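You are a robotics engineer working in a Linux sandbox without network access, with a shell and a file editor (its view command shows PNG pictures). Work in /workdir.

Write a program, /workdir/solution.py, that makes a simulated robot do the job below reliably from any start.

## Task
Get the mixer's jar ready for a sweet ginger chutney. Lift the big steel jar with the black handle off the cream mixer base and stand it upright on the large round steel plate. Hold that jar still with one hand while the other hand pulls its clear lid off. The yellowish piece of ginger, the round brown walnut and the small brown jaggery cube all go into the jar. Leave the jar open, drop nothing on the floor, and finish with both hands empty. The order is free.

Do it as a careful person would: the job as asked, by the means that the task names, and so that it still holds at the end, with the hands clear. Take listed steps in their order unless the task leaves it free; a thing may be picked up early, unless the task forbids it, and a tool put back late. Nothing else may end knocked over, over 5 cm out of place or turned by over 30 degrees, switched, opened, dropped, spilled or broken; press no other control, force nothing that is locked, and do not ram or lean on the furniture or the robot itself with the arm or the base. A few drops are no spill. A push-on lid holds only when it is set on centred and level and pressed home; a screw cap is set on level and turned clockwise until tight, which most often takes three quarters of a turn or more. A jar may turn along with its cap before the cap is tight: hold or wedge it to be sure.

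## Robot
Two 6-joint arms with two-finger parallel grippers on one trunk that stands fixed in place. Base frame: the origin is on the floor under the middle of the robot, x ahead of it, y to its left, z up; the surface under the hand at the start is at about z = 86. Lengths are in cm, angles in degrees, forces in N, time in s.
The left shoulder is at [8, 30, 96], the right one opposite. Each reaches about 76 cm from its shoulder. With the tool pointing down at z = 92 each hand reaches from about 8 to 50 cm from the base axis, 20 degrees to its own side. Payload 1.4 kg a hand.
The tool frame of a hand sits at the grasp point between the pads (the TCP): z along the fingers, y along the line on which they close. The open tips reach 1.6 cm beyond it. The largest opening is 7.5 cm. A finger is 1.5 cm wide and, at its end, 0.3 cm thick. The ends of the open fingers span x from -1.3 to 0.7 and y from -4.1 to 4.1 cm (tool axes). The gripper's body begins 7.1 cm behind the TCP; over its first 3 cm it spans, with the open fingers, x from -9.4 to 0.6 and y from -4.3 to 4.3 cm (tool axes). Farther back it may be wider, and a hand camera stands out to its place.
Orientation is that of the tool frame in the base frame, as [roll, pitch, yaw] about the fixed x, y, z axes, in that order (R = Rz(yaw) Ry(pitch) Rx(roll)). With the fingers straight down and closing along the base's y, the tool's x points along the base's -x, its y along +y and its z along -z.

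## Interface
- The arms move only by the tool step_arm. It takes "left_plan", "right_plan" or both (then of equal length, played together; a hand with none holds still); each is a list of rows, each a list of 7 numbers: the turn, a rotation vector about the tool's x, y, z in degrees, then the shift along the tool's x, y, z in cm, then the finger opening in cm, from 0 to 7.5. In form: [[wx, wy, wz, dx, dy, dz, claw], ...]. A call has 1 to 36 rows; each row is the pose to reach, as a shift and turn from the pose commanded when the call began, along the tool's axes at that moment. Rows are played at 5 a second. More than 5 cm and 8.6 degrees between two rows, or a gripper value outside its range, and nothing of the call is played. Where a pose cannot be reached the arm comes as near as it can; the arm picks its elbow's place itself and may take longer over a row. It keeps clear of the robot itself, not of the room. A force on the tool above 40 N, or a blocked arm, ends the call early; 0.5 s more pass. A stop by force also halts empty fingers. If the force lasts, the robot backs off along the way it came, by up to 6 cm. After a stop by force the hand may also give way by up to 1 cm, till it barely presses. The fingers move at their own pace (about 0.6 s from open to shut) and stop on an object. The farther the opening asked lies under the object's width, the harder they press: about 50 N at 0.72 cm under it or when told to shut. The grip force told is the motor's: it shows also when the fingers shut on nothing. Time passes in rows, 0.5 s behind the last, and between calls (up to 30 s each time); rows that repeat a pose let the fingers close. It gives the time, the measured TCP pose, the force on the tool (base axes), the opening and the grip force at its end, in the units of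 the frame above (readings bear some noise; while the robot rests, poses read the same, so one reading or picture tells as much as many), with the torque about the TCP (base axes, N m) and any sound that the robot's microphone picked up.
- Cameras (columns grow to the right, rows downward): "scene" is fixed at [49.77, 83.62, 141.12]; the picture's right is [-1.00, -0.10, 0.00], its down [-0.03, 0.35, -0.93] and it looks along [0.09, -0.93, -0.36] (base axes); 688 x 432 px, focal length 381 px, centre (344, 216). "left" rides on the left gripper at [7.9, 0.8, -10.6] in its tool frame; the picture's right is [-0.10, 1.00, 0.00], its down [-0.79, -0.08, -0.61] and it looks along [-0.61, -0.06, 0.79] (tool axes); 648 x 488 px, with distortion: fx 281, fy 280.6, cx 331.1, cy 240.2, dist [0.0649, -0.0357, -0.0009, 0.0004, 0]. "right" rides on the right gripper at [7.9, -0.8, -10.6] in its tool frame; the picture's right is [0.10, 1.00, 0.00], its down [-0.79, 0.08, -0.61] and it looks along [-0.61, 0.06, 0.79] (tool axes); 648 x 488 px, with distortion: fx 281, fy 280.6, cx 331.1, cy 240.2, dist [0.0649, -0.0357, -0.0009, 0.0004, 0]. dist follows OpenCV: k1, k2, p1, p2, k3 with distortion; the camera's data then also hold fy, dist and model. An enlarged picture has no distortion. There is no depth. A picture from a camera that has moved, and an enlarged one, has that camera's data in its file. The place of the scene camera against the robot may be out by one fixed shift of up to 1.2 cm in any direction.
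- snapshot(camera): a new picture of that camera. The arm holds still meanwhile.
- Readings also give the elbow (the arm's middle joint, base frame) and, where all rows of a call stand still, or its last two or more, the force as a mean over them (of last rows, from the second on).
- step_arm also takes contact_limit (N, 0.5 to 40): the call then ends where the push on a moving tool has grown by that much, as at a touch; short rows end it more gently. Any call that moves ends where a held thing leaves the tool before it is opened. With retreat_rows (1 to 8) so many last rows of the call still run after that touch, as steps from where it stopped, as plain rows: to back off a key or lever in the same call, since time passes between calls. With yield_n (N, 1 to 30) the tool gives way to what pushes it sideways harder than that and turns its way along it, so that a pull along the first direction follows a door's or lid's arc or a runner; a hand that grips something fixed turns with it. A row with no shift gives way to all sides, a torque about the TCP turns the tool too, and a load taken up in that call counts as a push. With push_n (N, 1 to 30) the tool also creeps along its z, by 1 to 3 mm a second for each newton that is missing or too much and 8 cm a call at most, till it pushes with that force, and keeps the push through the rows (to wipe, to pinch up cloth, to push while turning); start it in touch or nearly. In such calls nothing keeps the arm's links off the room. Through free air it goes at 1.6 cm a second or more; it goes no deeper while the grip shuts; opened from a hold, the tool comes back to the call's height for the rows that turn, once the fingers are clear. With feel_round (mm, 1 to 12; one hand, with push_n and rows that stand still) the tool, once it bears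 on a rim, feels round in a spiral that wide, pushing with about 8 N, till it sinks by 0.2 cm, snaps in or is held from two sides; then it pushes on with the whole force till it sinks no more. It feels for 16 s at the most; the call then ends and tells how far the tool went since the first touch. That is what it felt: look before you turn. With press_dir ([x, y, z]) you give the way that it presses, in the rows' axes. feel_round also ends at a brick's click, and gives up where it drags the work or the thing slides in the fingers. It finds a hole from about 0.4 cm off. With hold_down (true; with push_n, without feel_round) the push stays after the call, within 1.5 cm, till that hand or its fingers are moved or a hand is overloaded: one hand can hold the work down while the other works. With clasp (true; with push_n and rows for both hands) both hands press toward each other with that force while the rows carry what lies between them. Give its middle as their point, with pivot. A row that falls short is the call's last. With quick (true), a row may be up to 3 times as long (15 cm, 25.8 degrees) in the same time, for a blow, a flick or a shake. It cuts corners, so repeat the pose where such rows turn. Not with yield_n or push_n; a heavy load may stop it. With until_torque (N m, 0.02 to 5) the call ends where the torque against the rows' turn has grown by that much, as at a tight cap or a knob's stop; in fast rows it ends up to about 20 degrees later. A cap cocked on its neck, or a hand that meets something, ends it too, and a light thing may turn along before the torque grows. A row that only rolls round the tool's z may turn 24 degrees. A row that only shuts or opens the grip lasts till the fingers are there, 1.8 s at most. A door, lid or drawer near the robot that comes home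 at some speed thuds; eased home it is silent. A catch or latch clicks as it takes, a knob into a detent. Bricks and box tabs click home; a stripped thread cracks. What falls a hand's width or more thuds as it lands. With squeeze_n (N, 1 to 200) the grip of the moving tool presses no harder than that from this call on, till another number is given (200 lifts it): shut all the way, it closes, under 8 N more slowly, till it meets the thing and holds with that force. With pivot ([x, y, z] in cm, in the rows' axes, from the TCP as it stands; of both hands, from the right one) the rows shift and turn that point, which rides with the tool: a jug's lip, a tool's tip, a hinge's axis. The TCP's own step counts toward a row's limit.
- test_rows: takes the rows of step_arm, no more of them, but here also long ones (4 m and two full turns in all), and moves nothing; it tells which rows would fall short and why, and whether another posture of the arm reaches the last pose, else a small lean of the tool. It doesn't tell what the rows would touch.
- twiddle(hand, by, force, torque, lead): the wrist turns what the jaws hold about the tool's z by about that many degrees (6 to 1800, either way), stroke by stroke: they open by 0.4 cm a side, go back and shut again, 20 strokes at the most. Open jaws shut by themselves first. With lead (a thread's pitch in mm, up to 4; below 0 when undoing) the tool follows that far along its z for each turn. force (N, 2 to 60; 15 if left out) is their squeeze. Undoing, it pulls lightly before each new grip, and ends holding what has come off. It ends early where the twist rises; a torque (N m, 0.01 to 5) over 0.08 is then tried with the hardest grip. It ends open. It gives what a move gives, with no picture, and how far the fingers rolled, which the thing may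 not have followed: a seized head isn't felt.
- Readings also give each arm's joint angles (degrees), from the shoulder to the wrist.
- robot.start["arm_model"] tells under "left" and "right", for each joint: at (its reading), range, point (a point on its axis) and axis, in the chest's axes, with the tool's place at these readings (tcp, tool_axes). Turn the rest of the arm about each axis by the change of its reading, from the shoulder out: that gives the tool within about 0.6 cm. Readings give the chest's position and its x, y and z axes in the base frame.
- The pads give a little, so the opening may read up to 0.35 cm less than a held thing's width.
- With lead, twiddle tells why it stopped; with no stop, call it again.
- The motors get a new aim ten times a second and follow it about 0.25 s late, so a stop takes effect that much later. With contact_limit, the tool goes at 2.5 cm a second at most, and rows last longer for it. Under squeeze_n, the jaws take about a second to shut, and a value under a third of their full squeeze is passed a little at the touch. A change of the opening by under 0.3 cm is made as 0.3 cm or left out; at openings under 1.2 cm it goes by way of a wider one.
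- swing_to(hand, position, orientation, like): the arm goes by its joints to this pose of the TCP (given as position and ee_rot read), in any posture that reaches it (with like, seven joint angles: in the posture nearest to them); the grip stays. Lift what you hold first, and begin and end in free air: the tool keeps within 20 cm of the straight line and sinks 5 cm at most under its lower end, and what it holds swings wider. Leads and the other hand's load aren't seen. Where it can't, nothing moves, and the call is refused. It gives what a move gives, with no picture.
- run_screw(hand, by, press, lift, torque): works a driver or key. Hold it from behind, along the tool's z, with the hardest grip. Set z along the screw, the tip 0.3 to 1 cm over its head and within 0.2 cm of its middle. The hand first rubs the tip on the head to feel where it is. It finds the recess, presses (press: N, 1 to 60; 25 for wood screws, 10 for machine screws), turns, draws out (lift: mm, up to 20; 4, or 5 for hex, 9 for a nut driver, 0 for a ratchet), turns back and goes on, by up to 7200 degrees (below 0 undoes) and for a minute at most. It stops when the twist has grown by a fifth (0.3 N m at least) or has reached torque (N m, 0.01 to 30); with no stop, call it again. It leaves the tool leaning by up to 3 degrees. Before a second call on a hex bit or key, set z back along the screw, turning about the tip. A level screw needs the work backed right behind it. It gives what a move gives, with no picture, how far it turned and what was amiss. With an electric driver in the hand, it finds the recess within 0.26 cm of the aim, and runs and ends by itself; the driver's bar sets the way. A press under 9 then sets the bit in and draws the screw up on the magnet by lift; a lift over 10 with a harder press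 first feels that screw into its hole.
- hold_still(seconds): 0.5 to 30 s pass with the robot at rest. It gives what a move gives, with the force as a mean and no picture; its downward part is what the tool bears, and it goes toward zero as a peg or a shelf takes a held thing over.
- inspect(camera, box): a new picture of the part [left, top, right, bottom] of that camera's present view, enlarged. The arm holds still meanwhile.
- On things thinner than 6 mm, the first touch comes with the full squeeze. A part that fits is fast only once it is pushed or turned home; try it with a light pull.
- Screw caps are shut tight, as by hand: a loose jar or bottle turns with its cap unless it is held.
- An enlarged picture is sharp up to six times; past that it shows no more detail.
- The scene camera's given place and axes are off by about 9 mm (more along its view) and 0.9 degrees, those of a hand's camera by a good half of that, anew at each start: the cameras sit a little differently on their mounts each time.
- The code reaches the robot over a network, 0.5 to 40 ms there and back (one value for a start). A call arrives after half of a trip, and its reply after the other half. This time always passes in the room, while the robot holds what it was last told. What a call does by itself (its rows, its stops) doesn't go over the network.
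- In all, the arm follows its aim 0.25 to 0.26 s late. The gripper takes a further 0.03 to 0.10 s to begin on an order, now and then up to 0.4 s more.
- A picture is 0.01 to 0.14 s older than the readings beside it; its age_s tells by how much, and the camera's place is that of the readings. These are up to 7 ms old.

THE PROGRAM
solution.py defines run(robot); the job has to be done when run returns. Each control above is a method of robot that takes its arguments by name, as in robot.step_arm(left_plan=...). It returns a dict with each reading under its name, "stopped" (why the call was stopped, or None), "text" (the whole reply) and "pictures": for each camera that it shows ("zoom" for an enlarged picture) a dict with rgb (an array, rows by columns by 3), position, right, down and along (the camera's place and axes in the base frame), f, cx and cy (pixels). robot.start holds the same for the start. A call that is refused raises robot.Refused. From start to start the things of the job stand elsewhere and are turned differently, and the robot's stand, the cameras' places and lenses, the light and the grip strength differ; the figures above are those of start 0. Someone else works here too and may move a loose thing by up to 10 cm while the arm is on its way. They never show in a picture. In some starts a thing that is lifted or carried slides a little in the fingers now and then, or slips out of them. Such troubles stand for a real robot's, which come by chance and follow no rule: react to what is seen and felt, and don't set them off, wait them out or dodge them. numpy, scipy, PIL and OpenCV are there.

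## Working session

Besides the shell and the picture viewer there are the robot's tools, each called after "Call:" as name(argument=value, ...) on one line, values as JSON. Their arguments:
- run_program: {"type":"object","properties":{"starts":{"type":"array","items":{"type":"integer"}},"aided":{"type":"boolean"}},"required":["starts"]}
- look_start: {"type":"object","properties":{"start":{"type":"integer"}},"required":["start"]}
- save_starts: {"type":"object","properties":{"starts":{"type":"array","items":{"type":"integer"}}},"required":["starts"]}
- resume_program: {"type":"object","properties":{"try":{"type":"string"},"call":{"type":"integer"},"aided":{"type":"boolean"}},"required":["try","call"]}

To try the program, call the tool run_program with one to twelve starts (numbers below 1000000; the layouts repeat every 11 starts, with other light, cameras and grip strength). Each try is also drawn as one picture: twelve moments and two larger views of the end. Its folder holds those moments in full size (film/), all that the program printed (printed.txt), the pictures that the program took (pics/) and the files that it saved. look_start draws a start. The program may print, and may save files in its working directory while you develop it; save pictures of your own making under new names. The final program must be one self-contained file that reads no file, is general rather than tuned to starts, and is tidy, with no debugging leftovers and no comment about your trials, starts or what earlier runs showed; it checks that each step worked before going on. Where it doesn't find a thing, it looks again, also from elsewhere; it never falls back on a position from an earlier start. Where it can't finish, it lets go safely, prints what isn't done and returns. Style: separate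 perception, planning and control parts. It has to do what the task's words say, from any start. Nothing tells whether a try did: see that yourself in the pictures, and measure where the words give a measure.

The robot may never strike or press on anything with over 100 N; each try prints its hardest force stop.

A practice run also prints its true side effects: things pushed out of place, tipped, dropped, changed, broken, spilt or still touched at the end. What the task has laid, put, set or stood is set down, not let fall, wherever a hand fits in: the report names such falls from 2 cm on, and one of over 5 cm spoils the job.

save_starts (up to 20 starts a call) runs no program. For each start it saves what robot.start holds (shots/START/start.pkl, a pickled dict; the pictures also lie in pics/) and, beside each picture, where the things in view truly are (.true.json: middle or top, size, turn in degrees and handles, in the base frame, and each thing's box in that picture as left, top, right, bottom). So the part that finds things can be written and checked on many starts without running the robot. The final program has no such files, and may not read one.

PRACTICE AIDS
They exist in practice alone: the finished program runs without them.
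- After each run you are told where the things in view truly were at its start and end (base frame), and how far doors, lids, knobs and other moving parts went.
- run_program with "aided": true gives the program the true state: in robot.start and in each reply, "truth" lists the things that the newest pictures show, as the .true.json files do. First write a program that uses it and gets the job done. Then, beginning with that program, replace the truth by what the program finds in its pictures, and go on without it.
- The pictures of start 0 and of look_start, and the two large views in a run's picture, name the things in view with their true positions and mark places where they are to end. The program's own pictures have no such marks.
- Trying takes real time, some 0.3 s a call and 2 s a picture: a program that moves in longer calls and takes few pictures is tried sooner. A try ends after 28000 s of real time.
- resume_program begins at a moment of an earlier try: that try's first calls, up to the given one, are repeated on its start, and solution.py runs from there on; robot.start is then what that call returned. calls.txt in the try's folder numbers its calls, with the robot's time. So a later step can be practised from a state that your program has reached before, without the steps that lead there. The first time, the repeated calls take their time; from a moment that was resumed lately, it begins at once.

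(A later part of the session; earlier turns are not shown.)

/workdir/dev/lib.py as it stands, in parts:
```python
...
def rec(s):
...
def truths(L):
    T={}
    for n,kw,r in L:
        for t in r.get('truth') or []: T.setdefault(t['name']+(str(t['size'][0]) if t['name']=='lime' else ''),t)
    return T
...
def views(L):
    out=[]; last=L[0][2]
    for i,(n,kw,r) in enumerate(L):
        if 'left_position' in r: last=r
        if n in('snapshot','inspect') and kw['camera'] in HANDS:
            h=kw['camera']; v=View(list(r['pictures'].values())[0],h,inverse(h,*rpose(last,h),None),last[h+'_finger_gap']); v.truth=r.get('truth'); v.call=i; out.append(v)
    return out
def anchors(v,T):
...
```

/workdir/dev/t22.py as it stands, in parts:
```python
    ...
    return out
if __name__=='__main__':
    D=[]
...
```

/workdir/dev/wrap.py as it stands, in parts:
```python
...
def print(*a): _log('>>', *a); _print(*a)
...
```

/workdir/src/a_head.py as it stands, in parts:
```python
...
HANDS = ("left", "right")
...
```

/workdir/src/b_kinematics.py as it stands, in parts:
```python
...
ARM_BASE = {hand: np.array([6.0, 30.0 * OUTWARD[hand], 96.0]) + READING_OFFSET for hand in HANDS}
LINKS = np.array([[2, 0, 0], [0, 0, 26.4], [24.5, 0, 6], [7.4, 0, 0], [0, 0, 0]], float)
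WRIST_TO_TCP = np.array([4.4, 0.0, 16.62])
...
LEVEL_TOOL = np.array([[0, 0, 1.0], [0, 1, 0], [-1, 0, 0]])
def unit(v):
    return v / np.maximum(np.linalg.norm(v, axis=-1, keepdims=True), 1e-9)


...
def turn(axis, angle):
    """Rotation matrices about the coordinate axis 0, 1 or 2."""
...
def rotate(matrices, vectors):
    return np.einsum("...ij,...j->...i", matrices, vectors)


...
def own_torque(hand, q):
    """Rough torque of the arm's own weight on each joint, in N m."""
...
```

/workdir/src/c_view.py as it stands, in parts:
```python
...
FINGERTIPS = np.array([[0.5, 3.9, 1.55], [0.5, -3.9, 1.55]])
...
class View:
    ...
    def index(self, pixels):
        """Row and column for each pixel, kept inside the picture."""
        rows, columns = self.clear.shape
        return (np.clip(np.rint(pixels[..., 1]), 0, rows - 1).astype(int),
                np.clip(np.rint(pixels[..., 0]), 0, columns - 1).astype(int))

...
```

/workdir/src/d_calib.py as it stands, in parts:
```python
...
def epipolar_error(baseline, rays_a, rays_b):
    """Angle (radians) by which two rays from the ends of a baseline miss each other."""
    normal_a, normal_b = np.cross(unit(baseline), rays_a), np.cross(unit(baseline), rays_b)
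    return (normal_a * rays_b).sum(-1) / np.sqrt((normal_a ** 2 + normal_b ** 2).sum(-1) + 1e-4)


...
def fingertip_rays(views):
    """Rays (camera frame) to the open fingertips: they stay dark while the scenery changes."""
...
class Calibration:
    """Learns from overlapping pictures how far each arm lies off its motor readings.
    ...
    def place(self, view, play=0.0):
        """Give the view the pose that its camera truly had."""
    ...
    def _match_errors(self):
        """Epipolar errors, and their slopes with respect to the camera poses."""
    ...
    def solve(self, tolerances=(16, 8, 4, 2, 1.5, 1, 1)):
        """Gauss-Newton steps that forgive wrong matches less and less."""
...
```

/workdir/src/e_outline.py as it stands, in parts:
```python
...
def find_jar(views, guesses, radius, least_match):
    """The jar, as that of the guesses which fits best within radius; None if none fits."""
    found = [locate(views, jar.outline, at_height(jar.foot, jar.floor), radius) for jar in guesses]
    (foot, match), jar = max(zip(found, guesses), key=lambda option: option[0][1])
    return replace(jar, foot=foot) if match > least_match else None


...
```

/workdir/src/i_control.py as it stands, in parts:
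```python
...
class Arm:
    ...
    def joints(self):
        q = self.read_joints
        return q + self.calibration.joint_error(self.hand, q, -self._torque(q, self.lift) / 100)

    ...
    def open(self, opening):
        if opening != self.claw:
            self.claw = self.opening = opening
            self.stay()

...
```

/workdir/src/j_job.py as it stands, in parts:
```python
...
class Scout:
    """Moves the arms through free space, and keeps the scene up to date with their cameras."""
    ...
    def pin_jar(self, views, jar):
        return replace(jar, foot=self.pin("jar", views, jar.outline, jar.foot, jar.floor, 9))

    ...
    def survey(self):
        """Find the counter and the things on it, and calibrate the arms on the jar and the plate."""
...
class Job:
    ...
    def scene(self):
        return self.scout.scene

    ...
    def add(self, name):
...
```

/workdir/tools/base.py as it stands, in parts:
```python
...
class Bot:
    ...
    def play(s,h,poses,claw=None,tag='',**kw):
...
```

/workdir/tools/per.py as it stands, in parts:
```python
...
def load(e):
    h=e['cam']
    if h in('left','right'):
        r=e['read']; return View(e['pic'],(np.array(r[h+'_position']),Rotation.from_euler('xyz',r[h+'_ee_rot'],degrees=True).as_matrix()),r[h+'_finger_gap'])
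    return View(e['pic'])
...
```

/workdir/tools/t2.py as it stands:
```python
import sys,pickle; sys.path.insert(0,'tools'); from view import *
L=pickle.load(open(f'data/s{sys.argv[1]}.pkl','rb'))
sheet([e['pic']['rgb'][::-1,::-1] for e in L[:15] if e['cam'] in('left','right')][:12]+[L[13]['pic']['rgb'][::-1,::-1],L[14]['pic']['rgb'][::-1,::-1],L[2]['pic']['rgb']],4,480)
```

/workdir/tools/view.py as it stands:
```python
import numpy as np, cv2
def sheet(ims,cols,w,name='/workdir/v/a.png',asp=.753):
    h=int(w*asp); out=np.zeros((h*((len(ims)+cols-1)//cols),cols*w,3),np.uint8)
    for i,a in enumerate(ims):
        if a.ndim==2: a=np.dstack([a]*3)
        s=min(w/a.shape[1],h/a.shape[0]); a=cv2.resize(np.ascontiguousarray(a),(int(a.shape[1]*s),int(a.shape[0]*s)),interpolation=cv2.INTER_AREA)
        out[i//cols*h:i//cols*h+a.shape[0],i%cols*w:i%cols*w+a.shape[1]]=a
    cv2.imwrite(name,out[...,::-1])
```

View /workdir/v/a.png

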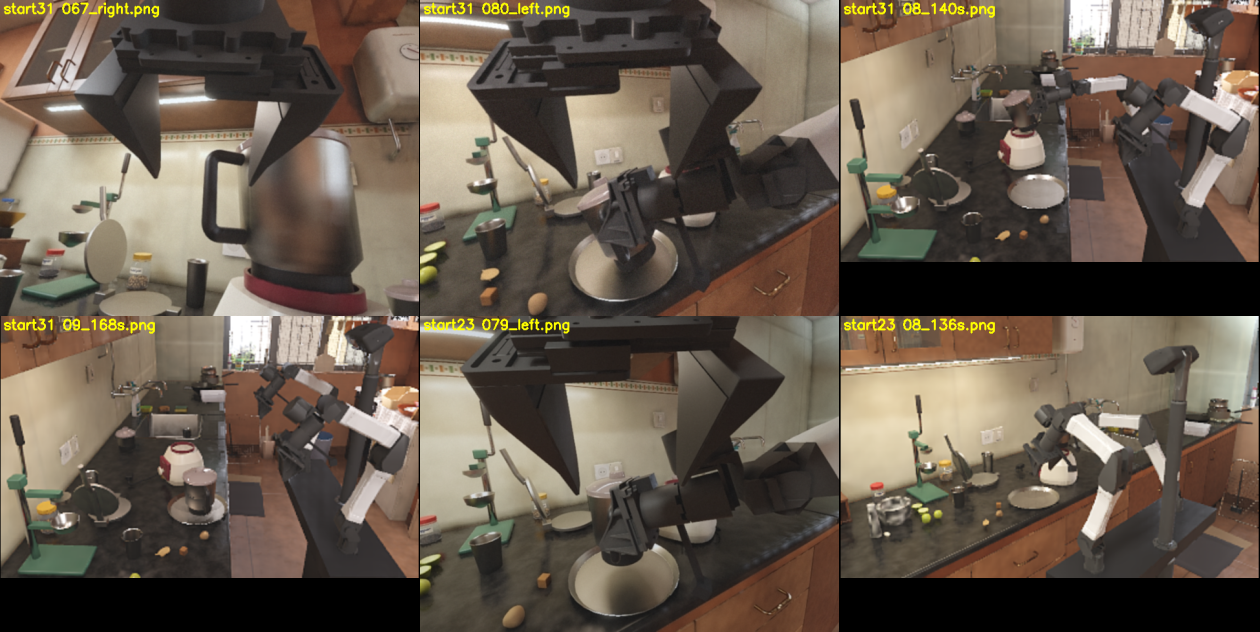

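```bash
cd /workdir/dev; cat > t26.py <<'E'
from lib import *
import re
run=sys.argv[1]; L=rec(run); V=views(L); T=truths(L)
class R: start=L[0][2]
S=Scout(R); C=S.calibration; W=V[:16]
def lr():
    for v in W: C.add(v)
    for h in HANDS:
        X=[v for v in W if v.hand==h]; r=fingertip_rays(X)
        if r is not None: C.fingertips[h]=(X[0].mount,r)
    C.solve(); return W
S.look_round=lr; S.survey(); print(list(C.fingertips)); print(C.arms); done=16; n=1
for l in open(f'../runs/{run}/trace.txt'):
    c=int(l.split()[0]); w=l.split()[1]
    if w=='loc': n=int(l.split()[3][1:])
    if w=='gap': S.marks.pop('jar',None)
    if w=='jar':
        new=[v for v in V[done:] if v.call<=c]; done+=len(new)
        for v in new: C.add(v); C.solve((6,2,1))
        j=find_jar(new[-n:],[S.scene.jar],12,0); S.scene.jar=S.pin_jar(new[-n:],j)
        print(c,S.scene.jar.foot,[(v.hand[0],v.position+v.axes@x) for v,x in S.marks['jar'].sightings[-n:]]); print(C.arms)
        if c>100: break
e=C._match_errors()[0]; a,b=(np.concatenate([m[k] for m in C.matches]) for k in (0,1))
for i,v in enumerate(C.views): k=(a==i)|(b==i); print(i,v.hand[0],v.call,v.joints.round(),k.sum(),'%.2f'%np.mean(abs(e[k])>3),C.play[i])
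pickle.dump(C,open('../data/C.pkl','wb'))
E
python t26.py 018_start32 | sed 's/array//g'
```

```text
['left', 'right']
[[-0.5 -0.1 -0.1 -3.7 -3.9  8.4  0.   0.   0.   0.3  0.5  0.5 -0.2 -0.2  0.2 -0.2 -0.1  0.2]
 [-0.2  0.9  0.1 -0.  -2.6 -0.1  0.   0.   0.   0.5  0.4  0.5  0.1  0.1  0.5 -0.1 -0.6 -0.1]]
43 [ 73.3 -19.9 101. ] [('l', ([ 73.4, -20. , 109.7])), ('l', ([ 73.5, -20. , 109.7])), ('r', ([ 75.8, -19.8, 110.2])), ('r', ([ 72.7, -20. , 110.3]))]
[[-0.8  1.1 -1.  -3.7 -4.   8.7  0.   0.1  0.   0.   0.4  0.5 -0.  -0.2  0.1 -0.2 -0.6  0.2]
 [-1.1  0.9 -0.8  0.6 -2.2 -0.5  0.   0.  -0.   0.6  0.4  0.5 -0.   0.1  0.6 -0.  -0.2 -0.1]]
66 [ 73.1 -19.2 101. ] [('l', ([ 73.8, -19.8, 109.1])), ('l', ([ 73.8, -19.9, 109. ])), ('r', ([ 73.1, -19.3, 110.2])), ('r', ([ 74.7, -18.2, 110.9]))]
[[-0.7  1.8 -1.6 -3.5 -3.9  9.4  0.   0.2 -0.  -0.3  0.4  0.5  0.1 -0.3  0.1 -0.6 -0.8  0.2]
 [-1.3  1.7 -2.5  1.7 -2.  -0.1  0.   0.  -0.   1.   0.6  0.5 -0.2  0.   0.7 -0.6  0.1 -0.2]]
86 [ 72.4 -18.3 101. ] [('l', ([ 73.3, -18.8, 108.9])), ('l', ([ 73. , -18.7, 109. ])), ('r', ([ 71.5, -18.7, 110.7])), ('r', ([ 73.2, -17.4, 111.4]))]
[[-0.5  0.2  0.6 -4.7 -3.9  9.5  0.   0.1 -0.   0.7  0.4  0.6 -0.  -0.3 -0.  -0.9 -0.3  0.2]
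 [-0.8  0.5 -1.7  1.7 -2.1  0.5  0.  -0.1 -0.   1.6  0.7  0.5 -0.4 -0.1  0.8 -1.4  0.4 -0.4]]
109 [ 72.5 -17.4 101. ] [('l', ([ 73.6, -18. , 108.6])), ('l', ([ 73.5, -17.9, 108.7])), ('r', ([ 71.7, -17.8, 110.7])), ('r', ([ 73.2, -16.7, 111.5]))]
[[-0.   0.2  0.7 -5.  -3.8  9.9  0.   0.1 -0.   0.9  0.4  0.6 -0.  -0.3  0.  -1.2 -0.2  0.2]
 [-0.4  1.9 -3.9  3.2 -1.8  0.8  0.  -0.1 -0.1  1.7  0.8  0.5 -0.4 -0.2  0.8 -1.5  0.5 -0.4]]
0 l 4 [ 40. -12.  76.  84.   1.  -1.] 72 0.15 [ 0.  -0.2 -0.3 -1.5  0.  -0.3]
1 l 6 [ 45.   5.  65.  70. -35.  35.] 210 0.11 [-0.1  0.1 -0.  -1.3 -0.5  0.3]
2 l 8 [ -0. -23. 111.  33.   6. -36.] 416 0.28 [ 0.1 -0.4 -0.4 -0.6  0.2  0.5]
3 l 10 [-0.  5. 58. 81. -0. 40.] 135 0.10 [ 0.1 -0.1 -0.  -0.   0.9 -0.1]
4 l 12 [-40. -17.  80.  80.  -1.   0.] 357 0.10 [ 0.2  0.3  0.3  0.8  0.1 -0.5]
5 l 14 [-53.   6.  60.  79.  26. -36.] 397 0.09 [ 0.1 -0.1 -0.   0.7  0.1 -0.6]
6 l 16 [-15.   5.  70.  78. -20.  10.] 195 0.04 [ 0.   0.1  0.1  0.7  0.8 -0.1]
7 l 18 [  0. -17.  81.  79.  -0.   0.] 412 0.06 [ 0.  -0.  -0.1 -0.3  0.3  0. ]
8 r 20 [-40. -12.  76.  84.  -0.   0.] 56 0.07 [ 0.1  0.2  0.1  0.7 -0.9 -1. ]
9 r 22 [-45.   5.  65.  69.  35. -35.] 280 0.09 [-0.   0.1  0.1  0.5 -0.6 -0.7]
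10 r 24 [ -0. -23. 112.  32.  -5.  36.] 309 0.40 [-0.   0.1  0.   1.1 -0.2  0.1]
11 r 26 [  0.   5.  58.  82.   0. -40.] 114 0.07 [ 0.1  0.   0.  -0.4  0.7 -0.2]
12 r 28 [ 40. -17.  81.  80.   1.  -0.] 215 0.07 [ 0.1 -0.3 -0.2 -1.1  0.2 -0.1]
13 r 30 [ 53.   6.  61.  79. -26.  36.] 309 0.08 [ 0.2  0.1 -0.  -0.7 -0.1 -0.3]
14 r 32 [ 15.   5.  70.  77.  20. -10.] 163 0.04 [ 0.1 -0.1  0.  -0.2  0.6 -0.3]
15 r 34 [ -0. -17.  81.  80.   0.  -0.] 286 0.05 [ 0.2  0.1 -0.1 -0.1  0.3 -0.6]
16 l 36 [-36.  22.  45.  51.   4.  -9.] 242 0.16 [ 0.  -0.1 -0.1  0.3 -0.1 -0. ]
17 l 37 [-36.  22.  45.  51.   4.  -9.] 256 0.12 [ 0.  -0.  -0.   0.2 -0.   0.1]
18 r 40 [ 24.  11.  62.  48. -23.  16.] 345 0.14 [-0.1  0.8  0.6 -1.6 -0.   0.4]
19 r 42 [ -4.  12.  62.  47.  27. -15.] 123 0.14 [-0.1  0.3  0.2 -0.8  0.2  0.4]
20 l 46 [-36.  22.  43.  53.   4.  -9.] 218 0.08 [-0.1 -0.1 -0.   0.3  0.   0. ]
21 l 58 [-36.  22.  42.  53.   4.  -9.] 268 0.10 [-0.   0.   0.   0.1 -0.1  0. ]
22 l 59 [-36.  22.  42.  53.   4.  -9.] 241 0.16 [ 0.   0.2  0.1 -0.2 -0.1  0. ]
23 r 63 [ 24.  12.  62.  48. -23.  16.] 286 0.13 [-0.1  0.5  0.3 -0.7  0.1  0.3]
24 r 65 [ -5.  12.  63.  47.  27. -15.] 185 0.14 [-0.1 -0.3 -0.2  0.4 -0.1  0.5]
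25 l 69 [-36.  20.  46.  52.   4. -10.] 223 0.13 [-0.   0.3  0.2 -0.4 -0.1  0.1]
26 l 72 [-24.  39.  31.  45. -21.   1.] 458 0.05 [-0.2  0.1  0.1  0.5 -0.7  0.5]
27 l 74 [-47.  40.  30.  45.  28. -20.] 724 0.12 [-0.1 -0.5 -0.2  0.6 -0.5 -0.1]
28 l 79 [-36.  27.  35.  56.   4.  -9.] 247 0.10 [-0.   0.1  0.1  0.  -0.2  0. ]
29 l 80 [-36.  27.  35.  56.   4.  -9.] 233 0.10 [-0.   0.1  0.1 -0.1 -0.1  0.1]
30 r 83 [ 24.  15.  59.  48. -23.  16.] 280 0.12 [-0.1 -0.  -0.1  0.4  0.3  0.2]
31 r 85 [ -5.  15.  59.  46.  27. -15.] 167 0.14 [-0.1 -0.7 -0.5  1.2 -0.4  0.5]
32 l 89 [-36.  18.  49.  51.   4. -10.] 226 0.18 [ 0.   0.2  0.1 -0.2 -0.1  0.1]
33 l 101 [-36.  18.  49.  51.   4. -10.] 209 0.06 [-0.1  0.  -0.   0.1 -0.   0. ]
34 l 102 [-36.  18.  49.  51.   4. -10.] 199 0.16 [-0.   0.1  0.   0.1 -0.   0. ]
35 r 106 [ 25.  11.  65.  45. -24.  15.] 220 0.12 [-0.  -0.1 -0.   0.3  0.3  0.2]
36 r 108 [ -4.  11.  65.  44.  27. -16.] 172 0.17 [-0.1 -0.8 -0.5  1.2 -0.3  0.5]
```

```bash
cd /workdir/dev; python - <<'E'
import pickle
L=pickle.load(open('/workdir/runs/018_start32/rec.pkl','rb'))
for i in (17,18,36,40):
    r=L[i][2]; print(i,L[i][0],list(r),[t['name'] for t in r.get('truth') or []][:30])
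print(L[18][2].get('truth',[None])[:1]); print({k:v for k,v in L[18][2]['pictures']['left'].items()})
print(L[17][2]['truth'][2])
E
sed -n 1,30p t2.py | cut -c1-200; ls ../tools
```

```text
17 step_arm ['stopped', 'text', 'time_s', 'left_position', 'left_ee_rot', 'left_ft_force', 'left_moment', 'left_finger_gap', 'left_grasp_force', 'left_joint angles', 'left_elbow', 'right_position', 'right_ee_rot', 'right_ft_force', 'right_moment', 'right_finger_gap', 'right_grasp_force', 'right_joint angles', 'right_elbow', "left joints allow a turn about the tool's z of", 'chest position', 'chest axes', 'truth', 'pictures'] ['big mixer jar', 'steel plate', 'ginger', 'walnut', 'jaggery cube', 'big mixer jar lid']
18 snapshot ['stopped', 'text', 'taken', 'truth', 'pictures'] ['big mixer jar', 'steel plate', 'ginger', 'walnut', 'jaggery cube', 'big mixer jar lid']
36 snapshot ['stopped', 'text', 'taken', 'truth', 'pictures'] ['big mixer jar', 'steel plate', 'ginger', 'walnut', 'jaggery cube', 'big mixer jar lid', 'mixer grinder']
40 snapshot ['stopped', 'text', 'taken', 'truth', 'pictures'] ['big mixer jar', 'steel plate', 'ginger', 'walnut', 'jaggery cube', 'big mixer jar lid', 'mixer grinder', 'mixer speed knob', 'mixer grinder cord']
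[{'name': 'big mixer jar', 'centre': [75.0, -18.0, 108.5], 'size': [18.3, 13.2, 15.0], 'yaw': -9.0, 'tilt': 0, 'foot_top_z': [101.0, 116.0], 'handles': [[83.0, -19.2, 110.4]]}]
{'position': array([ 17.55,  30.78, 119.28]), 'right': array([0.0775, 0.9955, 0.0549]), 'down': array([ 0.2618, -0.0736,  0.9623]), 'along': array([ 0.9619, -0.0603, -0.2664]), 'f': 281.0, 'cx': 331.1, 'cy': 240.2, 'fy': 280.6, 'dist': array([ 0.0649, -0.0357, -0.0009,  0.0004,  0.    ]), 'model': 'radial', 'age_s': 0.128, 'rgb': None}
{'name': 'ginger', 'centre': [60.9, 30.5, 87.1], 'size': [6.8, 3.2, 2.3], 'yaw': -8.0, 'tilt': 0, 'foot_top_z': [86.0, 88.3]}
from lib import *
np.set_printoptions(precision=2)
out={}
for s in STARTS:
    L=rec(s); T=truths(L); V=views(L); C=Calibration(); t=time.time()
    for v in V: C.add(v)
    t1=time.time(); C.solve(); e,_=C._match_errors()
    print(s,len(C.matches),len(e),sum(len(m[0]) for m in C.matches if V[m[0][0]].hand!=V[m[1][0]].hand),'med %.2f'%np.median(abs(e)),'t %.1f %.1f'%(t1-t,time.time()-t1),'play',C.play.std(0)); print(C.
    for v in V: v.A=anchors(v,T); v.rgb=v.clear=None
    out[s]=([v.__dict__ for v in V],C.matches)
pickle.dump(out,open('../data/cal.pkl','wb'))
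ba.py
ba2.py
base.py
cam.py
kin.py
lay.py
mont.py
per.py
t1.py
t2.py
t3.py
view.py
```

```bash
cd /workdir/dev; cat > t27.py <<'E'
from lib import *
C=pickle.load(open('../data/C.pkl','rb')); e=C._match_errors()[0]; a,b,ra,rb=(np.concatenate(p) for p in zip(*C.matches)); ims=[]
for i in (2,10,16,18,19,27):
    v=C.views[i]; im=v.rgb.copy()
    for k,r,o in ((a==i,ra,b),(b==i,rb,a)):
        for u,x,j in zip(v.centre+v.focal*r[k,:2]/r[k,2:],e[k],o[k]): cv2.circle(im,(int(u[0]),int(u[1])),3 if C.views[j].hand==v.hand else 7,(255,0,0) if abs(x)>3 else (0,255,0),1)
    ims.append(im[::-1,::-1])
sheet(ims,3,480)
print([(int(m[0][0]),int(m[1][0]),len(m[0]),round(float(np.median(abs(e[(a==m[0][0])&(b==m[1][0])]))),1)) for m in C.matches if C.views[m[0][0]].hand!=C.views[m[1][0]].hand and m[1][0]<28])
E
python t27.py
```

```text
[(5, 10, 16, 3.0), (2, 10, 12, 2.3), (0, 12, 13, 3.9), (5, 13, 13, 1.9), (2, 13, 21, 1.7), (7, 13, 15, 0.7), (5, 15, 12, 1.5), (10, 16, 13, 2.4), (10, 17, 17, 1.1), (2, 18, 15, 1.3), (16, 18, 13, 0.9), (17, 18, 18, 0.9), (2, 19, 12, 2.2), (10, 20, 15, 1.5), (18, 20, 17, 0.4), (10, 21, 14, 3.0), (18, 21, 12, 0.5), (10, 22, 18, 4.3), (18, 22, 15, 0.6), (16, 23, 14, 1.3), (17, 23, 12, 0.9), (2, 24, 17, 1.7), (21, 24, 12, 2.2), (10, 25, 12, 2.1), (23, 25, 14, 1.1), (18, 25, 13, 1.7), (10, 26, 17, 4.4), (23, 27, 15, 0.9), (18, 27, 13, 0.5), (10, 27, 15, 17.1)]
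```

View /workdir/v/a.png

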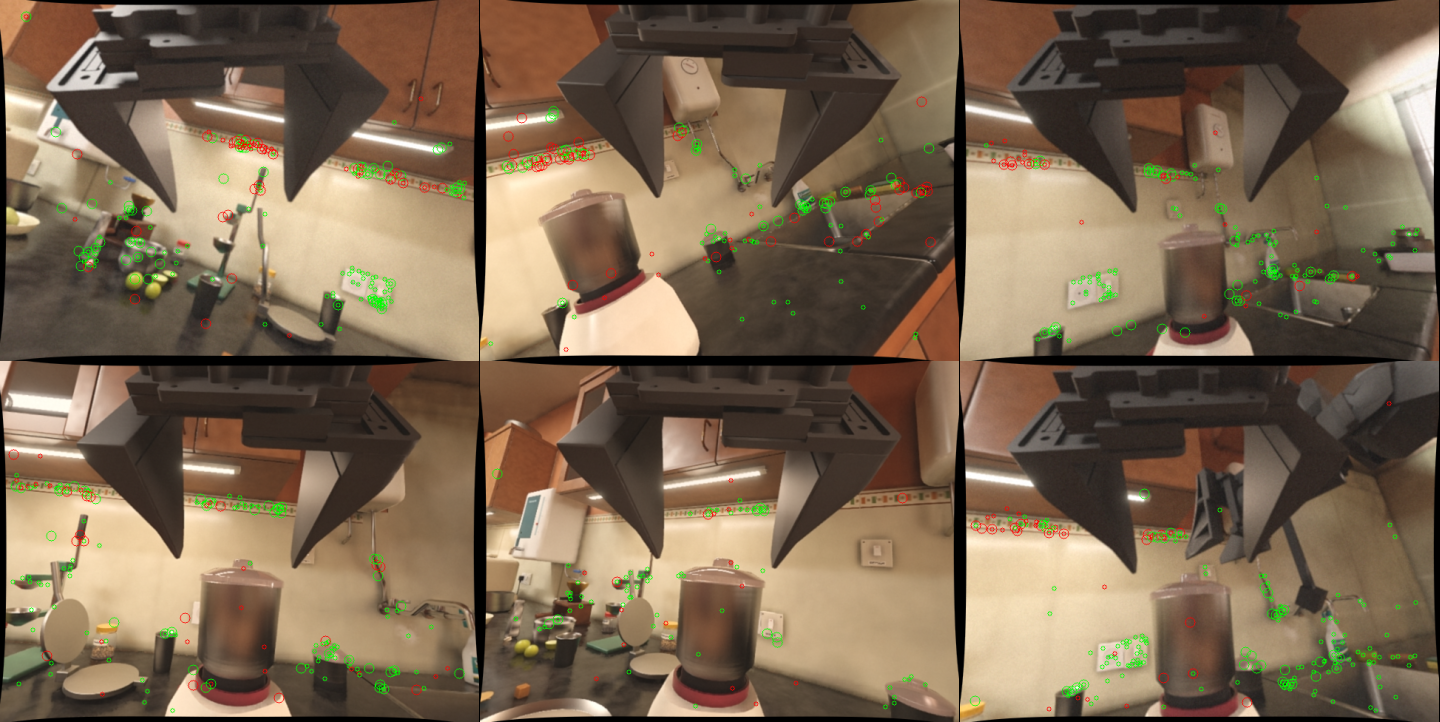

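```bash
cd /workdir/dev; cat > t28.py <<'E'
from lib import *
out={}
for s in (23,24,26,27,28,29,30,31,32,33):
    L=rec(f'018_start{s}'); V=views(L); T=truths(L); C=Calibration(); W=V[:16]
    for v in W: C.add(v)
    for h in HANDS:
        X=[v for v in W if v.hand==h]; r=fingertip_rays(X)
        if r is not None: C.fingertips[h]=(X[0].mount,r)
    C.solve()
    for v in V[16:40]: C.add(v)
    C.solve((6,3,2,1,1))
    for v in C.views:
        v.A=anchors(v,T)
    for v in C.views: v.rgb=v.clear=v._frame=None
    C.features=None
    out[s]=C; print(s,len(C.views),sum(len(v.A) for v in C.views),C.play.std(0).round(2).tolist(),C.arms[:,:6].ravel())
pickle.dump(out,open('../data/cal18.pkl','wb'))
E
time python t28.py
cat > t29.py <<'E'
from lib import *
D=pickle.load(open('../data/cal18.pkl','rb')); np.set_printoptions(precision=2)
G=dict(off=[.9,.9,.9,4,4,4],load=[1e-3,.04,.06,.4,.4,.4],seat=[.35]*6,shift=[1,1,1],tilt=[1.5,1.5],uroll=[2],froll=[2],gain=[2]*6,focal=[2],pp=[2,2],k1=[2],dirn=[.5]*6,sgn=[.5]*6)
PS=np.array([.12,.12,.12,.3,.3,.3])
def fit(C,use,anch=True):
    V=C.views; n=len(V); H=np.array([HANDS.index(v.hand) for v in V]); Q=np.array([v.joints for v in V]); tq=np.array([own_torque(v.hand,v.joints) for v in V])
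    dirn=np.zeros_like(Q)
    for h in (0,1): k=np.flatnonzero(H==h); dirn[k[1:]]=np.clip(np.diff(Q[k],axis=0)/2,-1,1)
    mp=np.array([v.mount[0] for v in V]); mR=np.array([v.mount[1] for v in V]); a,b,ra,rb=(np.concatenate(p) for p in zip(*C.matches)); B=np.array([ARM_BASE[v.hand] for v in V])
    AI=np.array([i for i,v in enumerate(V) for _ in v.A]); AX=np.array([x[1] for v in V for x in v.A]); AR=np.array([x[2] for v in V for x in v.A])
    sp=np.concatenate([G[k] for k in use]); m=len(sp); idx=np.cumsum([0]+[len(G[k]) for k in use])
    def P(x): X=x[:2*m].reshape(2,m); return {k:(X[:,idx[use.index(k)]:idx[use.index(k)+1]] if k in use else np.zeros((2,len(G[k])))) for k in G}
    def res(x):
        p0=P(x); p={k:v[H] for k,v in p0.items()}; q=Q+p['off']+(p['load']+[0,.025,.025,.5,.5,.5])*tq+p['gain']/100*(Q-[0,0,70,50,0,0])+p['dirn']*dirn+p['sgn']*np.tanh(tq/.1)+x[2*m:].reshape(n,6)
        R=turn(0,p['tilt'][:,0])@turn(1,p['tilt'][:,1]); X=B+p['shift']
        for j,(ax,z) in enumerate(((2,0),(1,0),(1,-90),(1,0),(2,0))):
            R=R@turn(ax,q[:,j]+z); X=X+R@LINKS[j]
            if j==1: R=R@turn(2,p['uroll'][:,0])
            if j==2: R=R@turn(0,p['froll'][:,0])
        R=R@LEVEL_TOOL@turn(2,q[:,5]); X=X+rotate(R,WRIST_TO_TCP+mp+p['seat'][:,:3]); R=R@Rotation.from_rotvec(p['seat'][:,3:],degrees=True).as_matrix()@mR
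        def ray(r,i):
            u=r[:,:2]/r[:,2:]; u=u*(1+p['focal'][i]/100+p['k1'][i]/100*(u*u).sum(1,keepdims=True))+p['pp'][i]/100; return rotate(R[i],unit(np.column_stack([u,np.ones(len(u))])))
        e=[epipolar_error(X[b]-X[a],ray(ra,a),ray(rb,b))/.002,((unit(AX-X[AI])-ray(AR,AI))/.004*anch).ravel()]
        for h,((eye,ax),r) in C.fingertips.items(): s=p0['seat'][HANDS.index(h)]; e.append((unit(FINGERTIPS-eye-s[:3])-Rotation.from_rotvec(s[3:],degrees=True).apply(r@ax.T)).ravel()/.004)
        return np.concatenate(e)
    w=np.r_[sp,sp,np.tile(PS,n)]**-2.; x=np.zeros(len(w)); x[:6]=C.arms[0,:6]; x[m:m+6]=C.arms[1,:6]
    for it,tol in enumerate((8,4,2,2,1,1,1,1,1,1,1,1)):
        e=res(x)
        if it in(0,5): J=np.transpose([(res(x+1e-4*k)-e)/1e-4 for k in np.eye(len(x))])
        k=1/(1+(e/tol)**2); x=x-np.linalg.solve(J.T*k@J+np.diag(w),J.T*k@e+w*x)
    return np.log1p(res(x)**2).sum()+w@x**2,P(x),x[2*m:].reshape(n,6).std(0)
if __name__=='__main__':
  for s in map(int,sys.argv[1:]):
    base=['off','load','seat']; c0,p,pl=fit(D[s],base); print('==',s,round(c0),pl)
    for k in list(G)[3:]: c,p,pl=fit(D[s],base+[k]); print('  ',k,round(c-c0),p[k].ravel())
E
export OMP_NUM_THREADS=1; time (python t29.py 32 > /tmp/a & python t29.py 27 > /tmp/b; wait); cat /tmp/a /tmp/b
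```

```text
23 34 34 [0.07, 0.07, 0.04, 0.14, 0.11, 0.09] [ 0.   0.5 -0.5 -0.5 -3.  -2.4 -0.7  0.4 -0.4  2.6 -1.5 -0.8]
24 34 29 [0.04, 0.04, 0.03, 0.1, 0.13, 0.11] [-1.2  0.3  0.2  1.1  3.7  1.8 -1.   0.2  0.2  1.3  3.1 -0.5]
26 33 38 [0.04, 0.05, 0.03, 0.12, 0.16, 0.14] [ 0.6  0.3 -0.1  2.1  0.3  0.   1.   0.2 -0.1  0.2 -1.   2.6]
27 34 6 [0.07, 0.06, 0.04, 0.14, 0.13, 0.14] [-3.  -0.8  0.1 -5.9 -0.7 -1.1 -3.5 -0.1  0.5  1.4 -1.  -2.4]
28 31 15 [0.04, 0.04, 0.03, 0.11, 0.12, 0.14] [-0.7  1.  -0.1  2.3  1.2  0.9 -0.6 -0.   0.7  1.7  1.3  0.9]
29 34 35 [0.05, 0.05, 0.05, 0.14, 0.16, 0.13] [-0.8  0.1  0.3 -0.   2.2  4.3  0.1  0.3  0.2  0.4 -0.6  0.6]
30 33 34 [0.06, 0.06, 0.04, 0.1, 0.09, 0.1] [-0.8  0.2  0.3  0.3 -0.4 -2.3 -1.8  0.1  0.1  2.9  2.2  0.5]
31 34 36 [0.04, 0.06, 0.04, 0.1, 0.1, 0.1] [ 0.7  0.3  0.4  2.2  0.3  2.2  1.3  0.2 -0.3 -0.1 -1.9  2.5]
32 40 8 [0.08, 0.19, 0.13, 0.43, 0.26, 0.23] [-0.8  0.3  0.1 -4.5 -4.1  9.5 -1.  -0.1 -1.2  1.8 -2.   0.4]
33 34 39 [0.05, 0.06, 0.04, 0.21, 0.1, 0.1] [ 0.6 -0.8  1.2  1.8  0.4  2.7 -0.1 -0.1 -0.4  0.5  2.4 -0.2]
== 32 5630 [0.07 0.18 0.12 0.42 0.29 0.23]
   shift -120 [-0.24  0.48 -2.15 -0.73 -2.22  0.11]
   tilt -75 [2.4  2.23 1.38 2.74]
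   uroll -10 [0.28 1.07]
   froll -2 [ 0.39 -0.03]
   gain -69 [-0.32 -1.48 -4.61 -1.37  0.05 -0.41  0.04 -2.37 -1.67 -3.36 -1.38  0.63]
   focal -79 [-1.2  -1.87]
   pp -98 [ 0.12  1.26  0.55 -1.87]
   k1 -13 [0.52 0.13]
   dirn -48 [-0.42  0.03  0.09  0.04 -0.26 -0.13 -0.12  0.01 -0.44 -0.18 -0.17 -0.14]
   sgn -10 [ 0.    0.01  0.36 -0.09 -0.13  0.36  0.    0.05 -0.67  0.05  0.39 -0.21]
== 27 2338 [0.07 0.05 0.03 0.11 0.11 0.14]
   shift -40 [-1.26 -2.34 -0.87  0.06 -1.84 -1.03]
   tilt -23 [-0.34  1.15 -0.31  1.25]
   uroll 0 [0.03 0.11]
   froll -2 [-0.14  0.29]
   gain -15 [-0.41  0.73 -0.58 -0.18 -0.49 -0.14 -0.36  0.96  1.24  1.12 -0.42 -0.  ]
   focal 1 [-0.24 -0.11]
   pp -5 [ 0.1  -0.19  0.22  0.11]
   k1 -1 [0.08 0.03]
   dirn -14 [-0.16 -0.06 -0.12 -0.03 -0.11 -0.06 -0.14 -0.05  0.01 -0.01 -0.12 -0.04]
   sgn -1 [ 0.   -0.23  0.16 -0.1   0.05  0.03  0.   -0.04  0.2   0.02  0.02  0.1 ]
real	1m0.720s
user	1m51.397s
sys	0m2.307s

real	0m15.806s
user	0m25.430s
sys	0m0.203s
```

```bash
cd /workdir/dev; cat > t30.py <<'E'
from t29 import *
C=D[32]; M=C.matches; V=C.views
for name,f in (('same16',lambda i,j,n:V[i].hand==V[j].hand and j<16),('same',lambda i,j,n:V[i].hand==V[j].hand),('big',lambda i,j,n:n>=25),('all16',lambda i,j,n:j<16)):
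    C.matches=[m for m in M if f(m[0][0],m[1][0],len(m[0]))]
    c0,p,pl=fit(C,['off','load','seat']); print(name,len(C.matches),sum(len(m[0]) for m in C.matches),round(c0),pl,p['off'].ravel())
    if name=='same':
        for k in ('focal','pp','gain'): c,p,pl=fit(C,['off','load','seat',k]); print('   ',k,round(c-c0),p[k].ravel(),pl)
E
OMP_NUM_THREADS=2 python t30.py
```

```text
same16 34 875 548 [0.02 0.02 0.02 0.08 0.09 0.1 ] [ 0.97 -0.5   1.15 -4.36 -3.91  8.28  0.69  0.4   0.01  0.09 -2.09 -0.46]
same 193 4567 3901 [0.05 0.15 0.1  0.37 0.21 0.26] [ 0.31 -0.63  1.49 -5.08 -3.94  8.71  0.11  0.32  0.22  0.17 -2.06  0.63]
    focal -11 [-0.27 -0.81] [0.05 0.15 0.1  0.36 0.21 0.27]
    pp -7 [ 0.38  0.05 -0.08 -0.6 ] [0.05 0.15 0.1  0.36 0.21 0.26]
    gain -32 [-0.1  -1.33 -3.44 -1.39  0.22  0.57 -0.66 -0.12  0.46 -0.62 -0.8   0.24] [0.05 0.15 0.1  0.35 0.22 0.25]
big 57 2207 1446 [0.04 0.09 0.05 0.26 0.16 0.11] [ 0.39 -1.27 -0.   -2.69 -3.54  8.51  0.32  0.07  1.46 -0.87 -2.04  0.01]
all16 41 977 668 [0.02 0.03 0.02 0.13 0.1  0.1 ] [ 0.68 -1.07  1.38 -3.87 -3.86  8.67  0.59  1.06 -0.58  0.24 -2.11 -0.39]
```

```bash
cd /workdir/dev; cat > t31.py <<'E'
from lib import *
C=pickle.load(open('../data/C.pkl','rb')); M=C.matches; V=C.views
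C.matches=[m for m in M if m[1][0]<16]; C.landmarks=C.landmarks[:2]; C.play*=0; C.solve(); print(C.arms)
for v in V: C.place(v)
R=[]
for m in M:
    C.matches=[m]; e=C._match_errors()[0]; i,j=m[0][0],m[1][0]
    if V[i].hand==V[j].hand=='right': R.append((np.median(abs(e)),i,j,m,e))
R.sort(key=lambda r:-r[0]); print([(int(i),int(j),len(e),round(float(x),1)) for x,i,j,m,e in R]); ims=[]
for x,i,j,m,e in R[:6:2]:
    for v,r in ((V[i],m[2]),(V[j],m[3])):
        im=np.ascontiguousarray(v.rgb[::-1,::-1])
        for k,(u,x) in enumerate(zip([647,487]-(v.centre+v.focal*r[:,:2]/r[:,2:]),e)): cv2.circle(im,(int(u[0]),int(u[1])),2,(255,0,0) if abs(x)>2 else (0,255,0),-1); cv2.putText(im,str(k),(int(u[0])-4,int(u[1])-6-k%2*10),0,.4,(0,0,255))
        ims.append(im)
sheet(ims[::2]+ims[1::2],3,480)
E
python t31.py
```

```text
[[-0.5 -0.  -0.3 -3.7 -4.   8.4  0.   0.   0.   0.4  0.4  0.5 -0.2 -0.2  0.2 -0.1 -0.1  0.2]
 [-0.5  0.6  0.2 -0.  -2.3 -0.4  0.   0.   0.   0.5  0.4  0.5  0.1  0.1  0.5  0.  -0.5 -0.1]]
[(23, 31, 23, 5.1), (30, 31, 26, 4.5), (18, 31, 23, 4.4), (11, 24, 13, 2.7), (15, 23, 17, 2.6), (24, 30, 21, 2.5), (11, 36, 12, 2.5), (15, 30, 12, 2.3), (11, 31, 12, 2.3), (35, 36, 22, 2.2), (11, 18, 13, 2.0), (18, 24, 28, 2.0), (11, 15, 13, 2.0), (15, 35, 18, 1.9), (13, 24, 14, 1.9), (19, 23, 15, 1.8), (14, 15, 61, 1.6), (11, 23, 12, 1.6), (13, 14, 13, 1.6), (15, 18, 14, 1.6), (13, 31, 12, 1.5), (18, 36, 27, 1.5), (9, 15, 43, 1.5), (30, 36, 20, 1.4), (31, 35, 21, 1.4), (14, 23, 12, 1.3), (12, 36, 15, 1.3), (19, 30, 20, 1.3), (18, 19, 19, 1.3), (12, 31, 12, 1.2), (10, 15, 17, 1.2), (13, 30, 21, 1.2), (13, 19, 16, 1.2), (9, 36, 27, 1.2), (8, 9, 20, 1.2), (23, 36, 19, 1.1), (9, 31, 22, 1.1), (10, 18, 13, 1.1), (13, 35, 26, 1.1), (19, 35, 20, 1.1), (23, 24, 25, 1.0), (13, 36, 17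, 1.0), (13, 23, 22, 0.9), (9, 24, 25, 0.9), (13, 18, 23, 0.9), (9, 23, 20, 0.9), (8, 15, 23, 0.9), (9, 35, 25, 0.9), (12, 18, 16, 0.9), (9, 18, 26, 0.9), (9, 30, 21, 0.8), (24, 35, 30, 0.8), (12, 14, 52, 0.8), (9, 11, 14, 0.7), (12, 15, 40, 0.7), (10, 13, 13, 0.7), (10, 35, 17, 0.7), (8, 10, 13, 0.7), (13, 15, 16, 0.6), (11, 14, 25, 0.6), (9, 19, 21, 0.5), (12, 13, 67, 0.5), (10, 23, 13, 0.5), (9, 10, 16, 0.4)]
```

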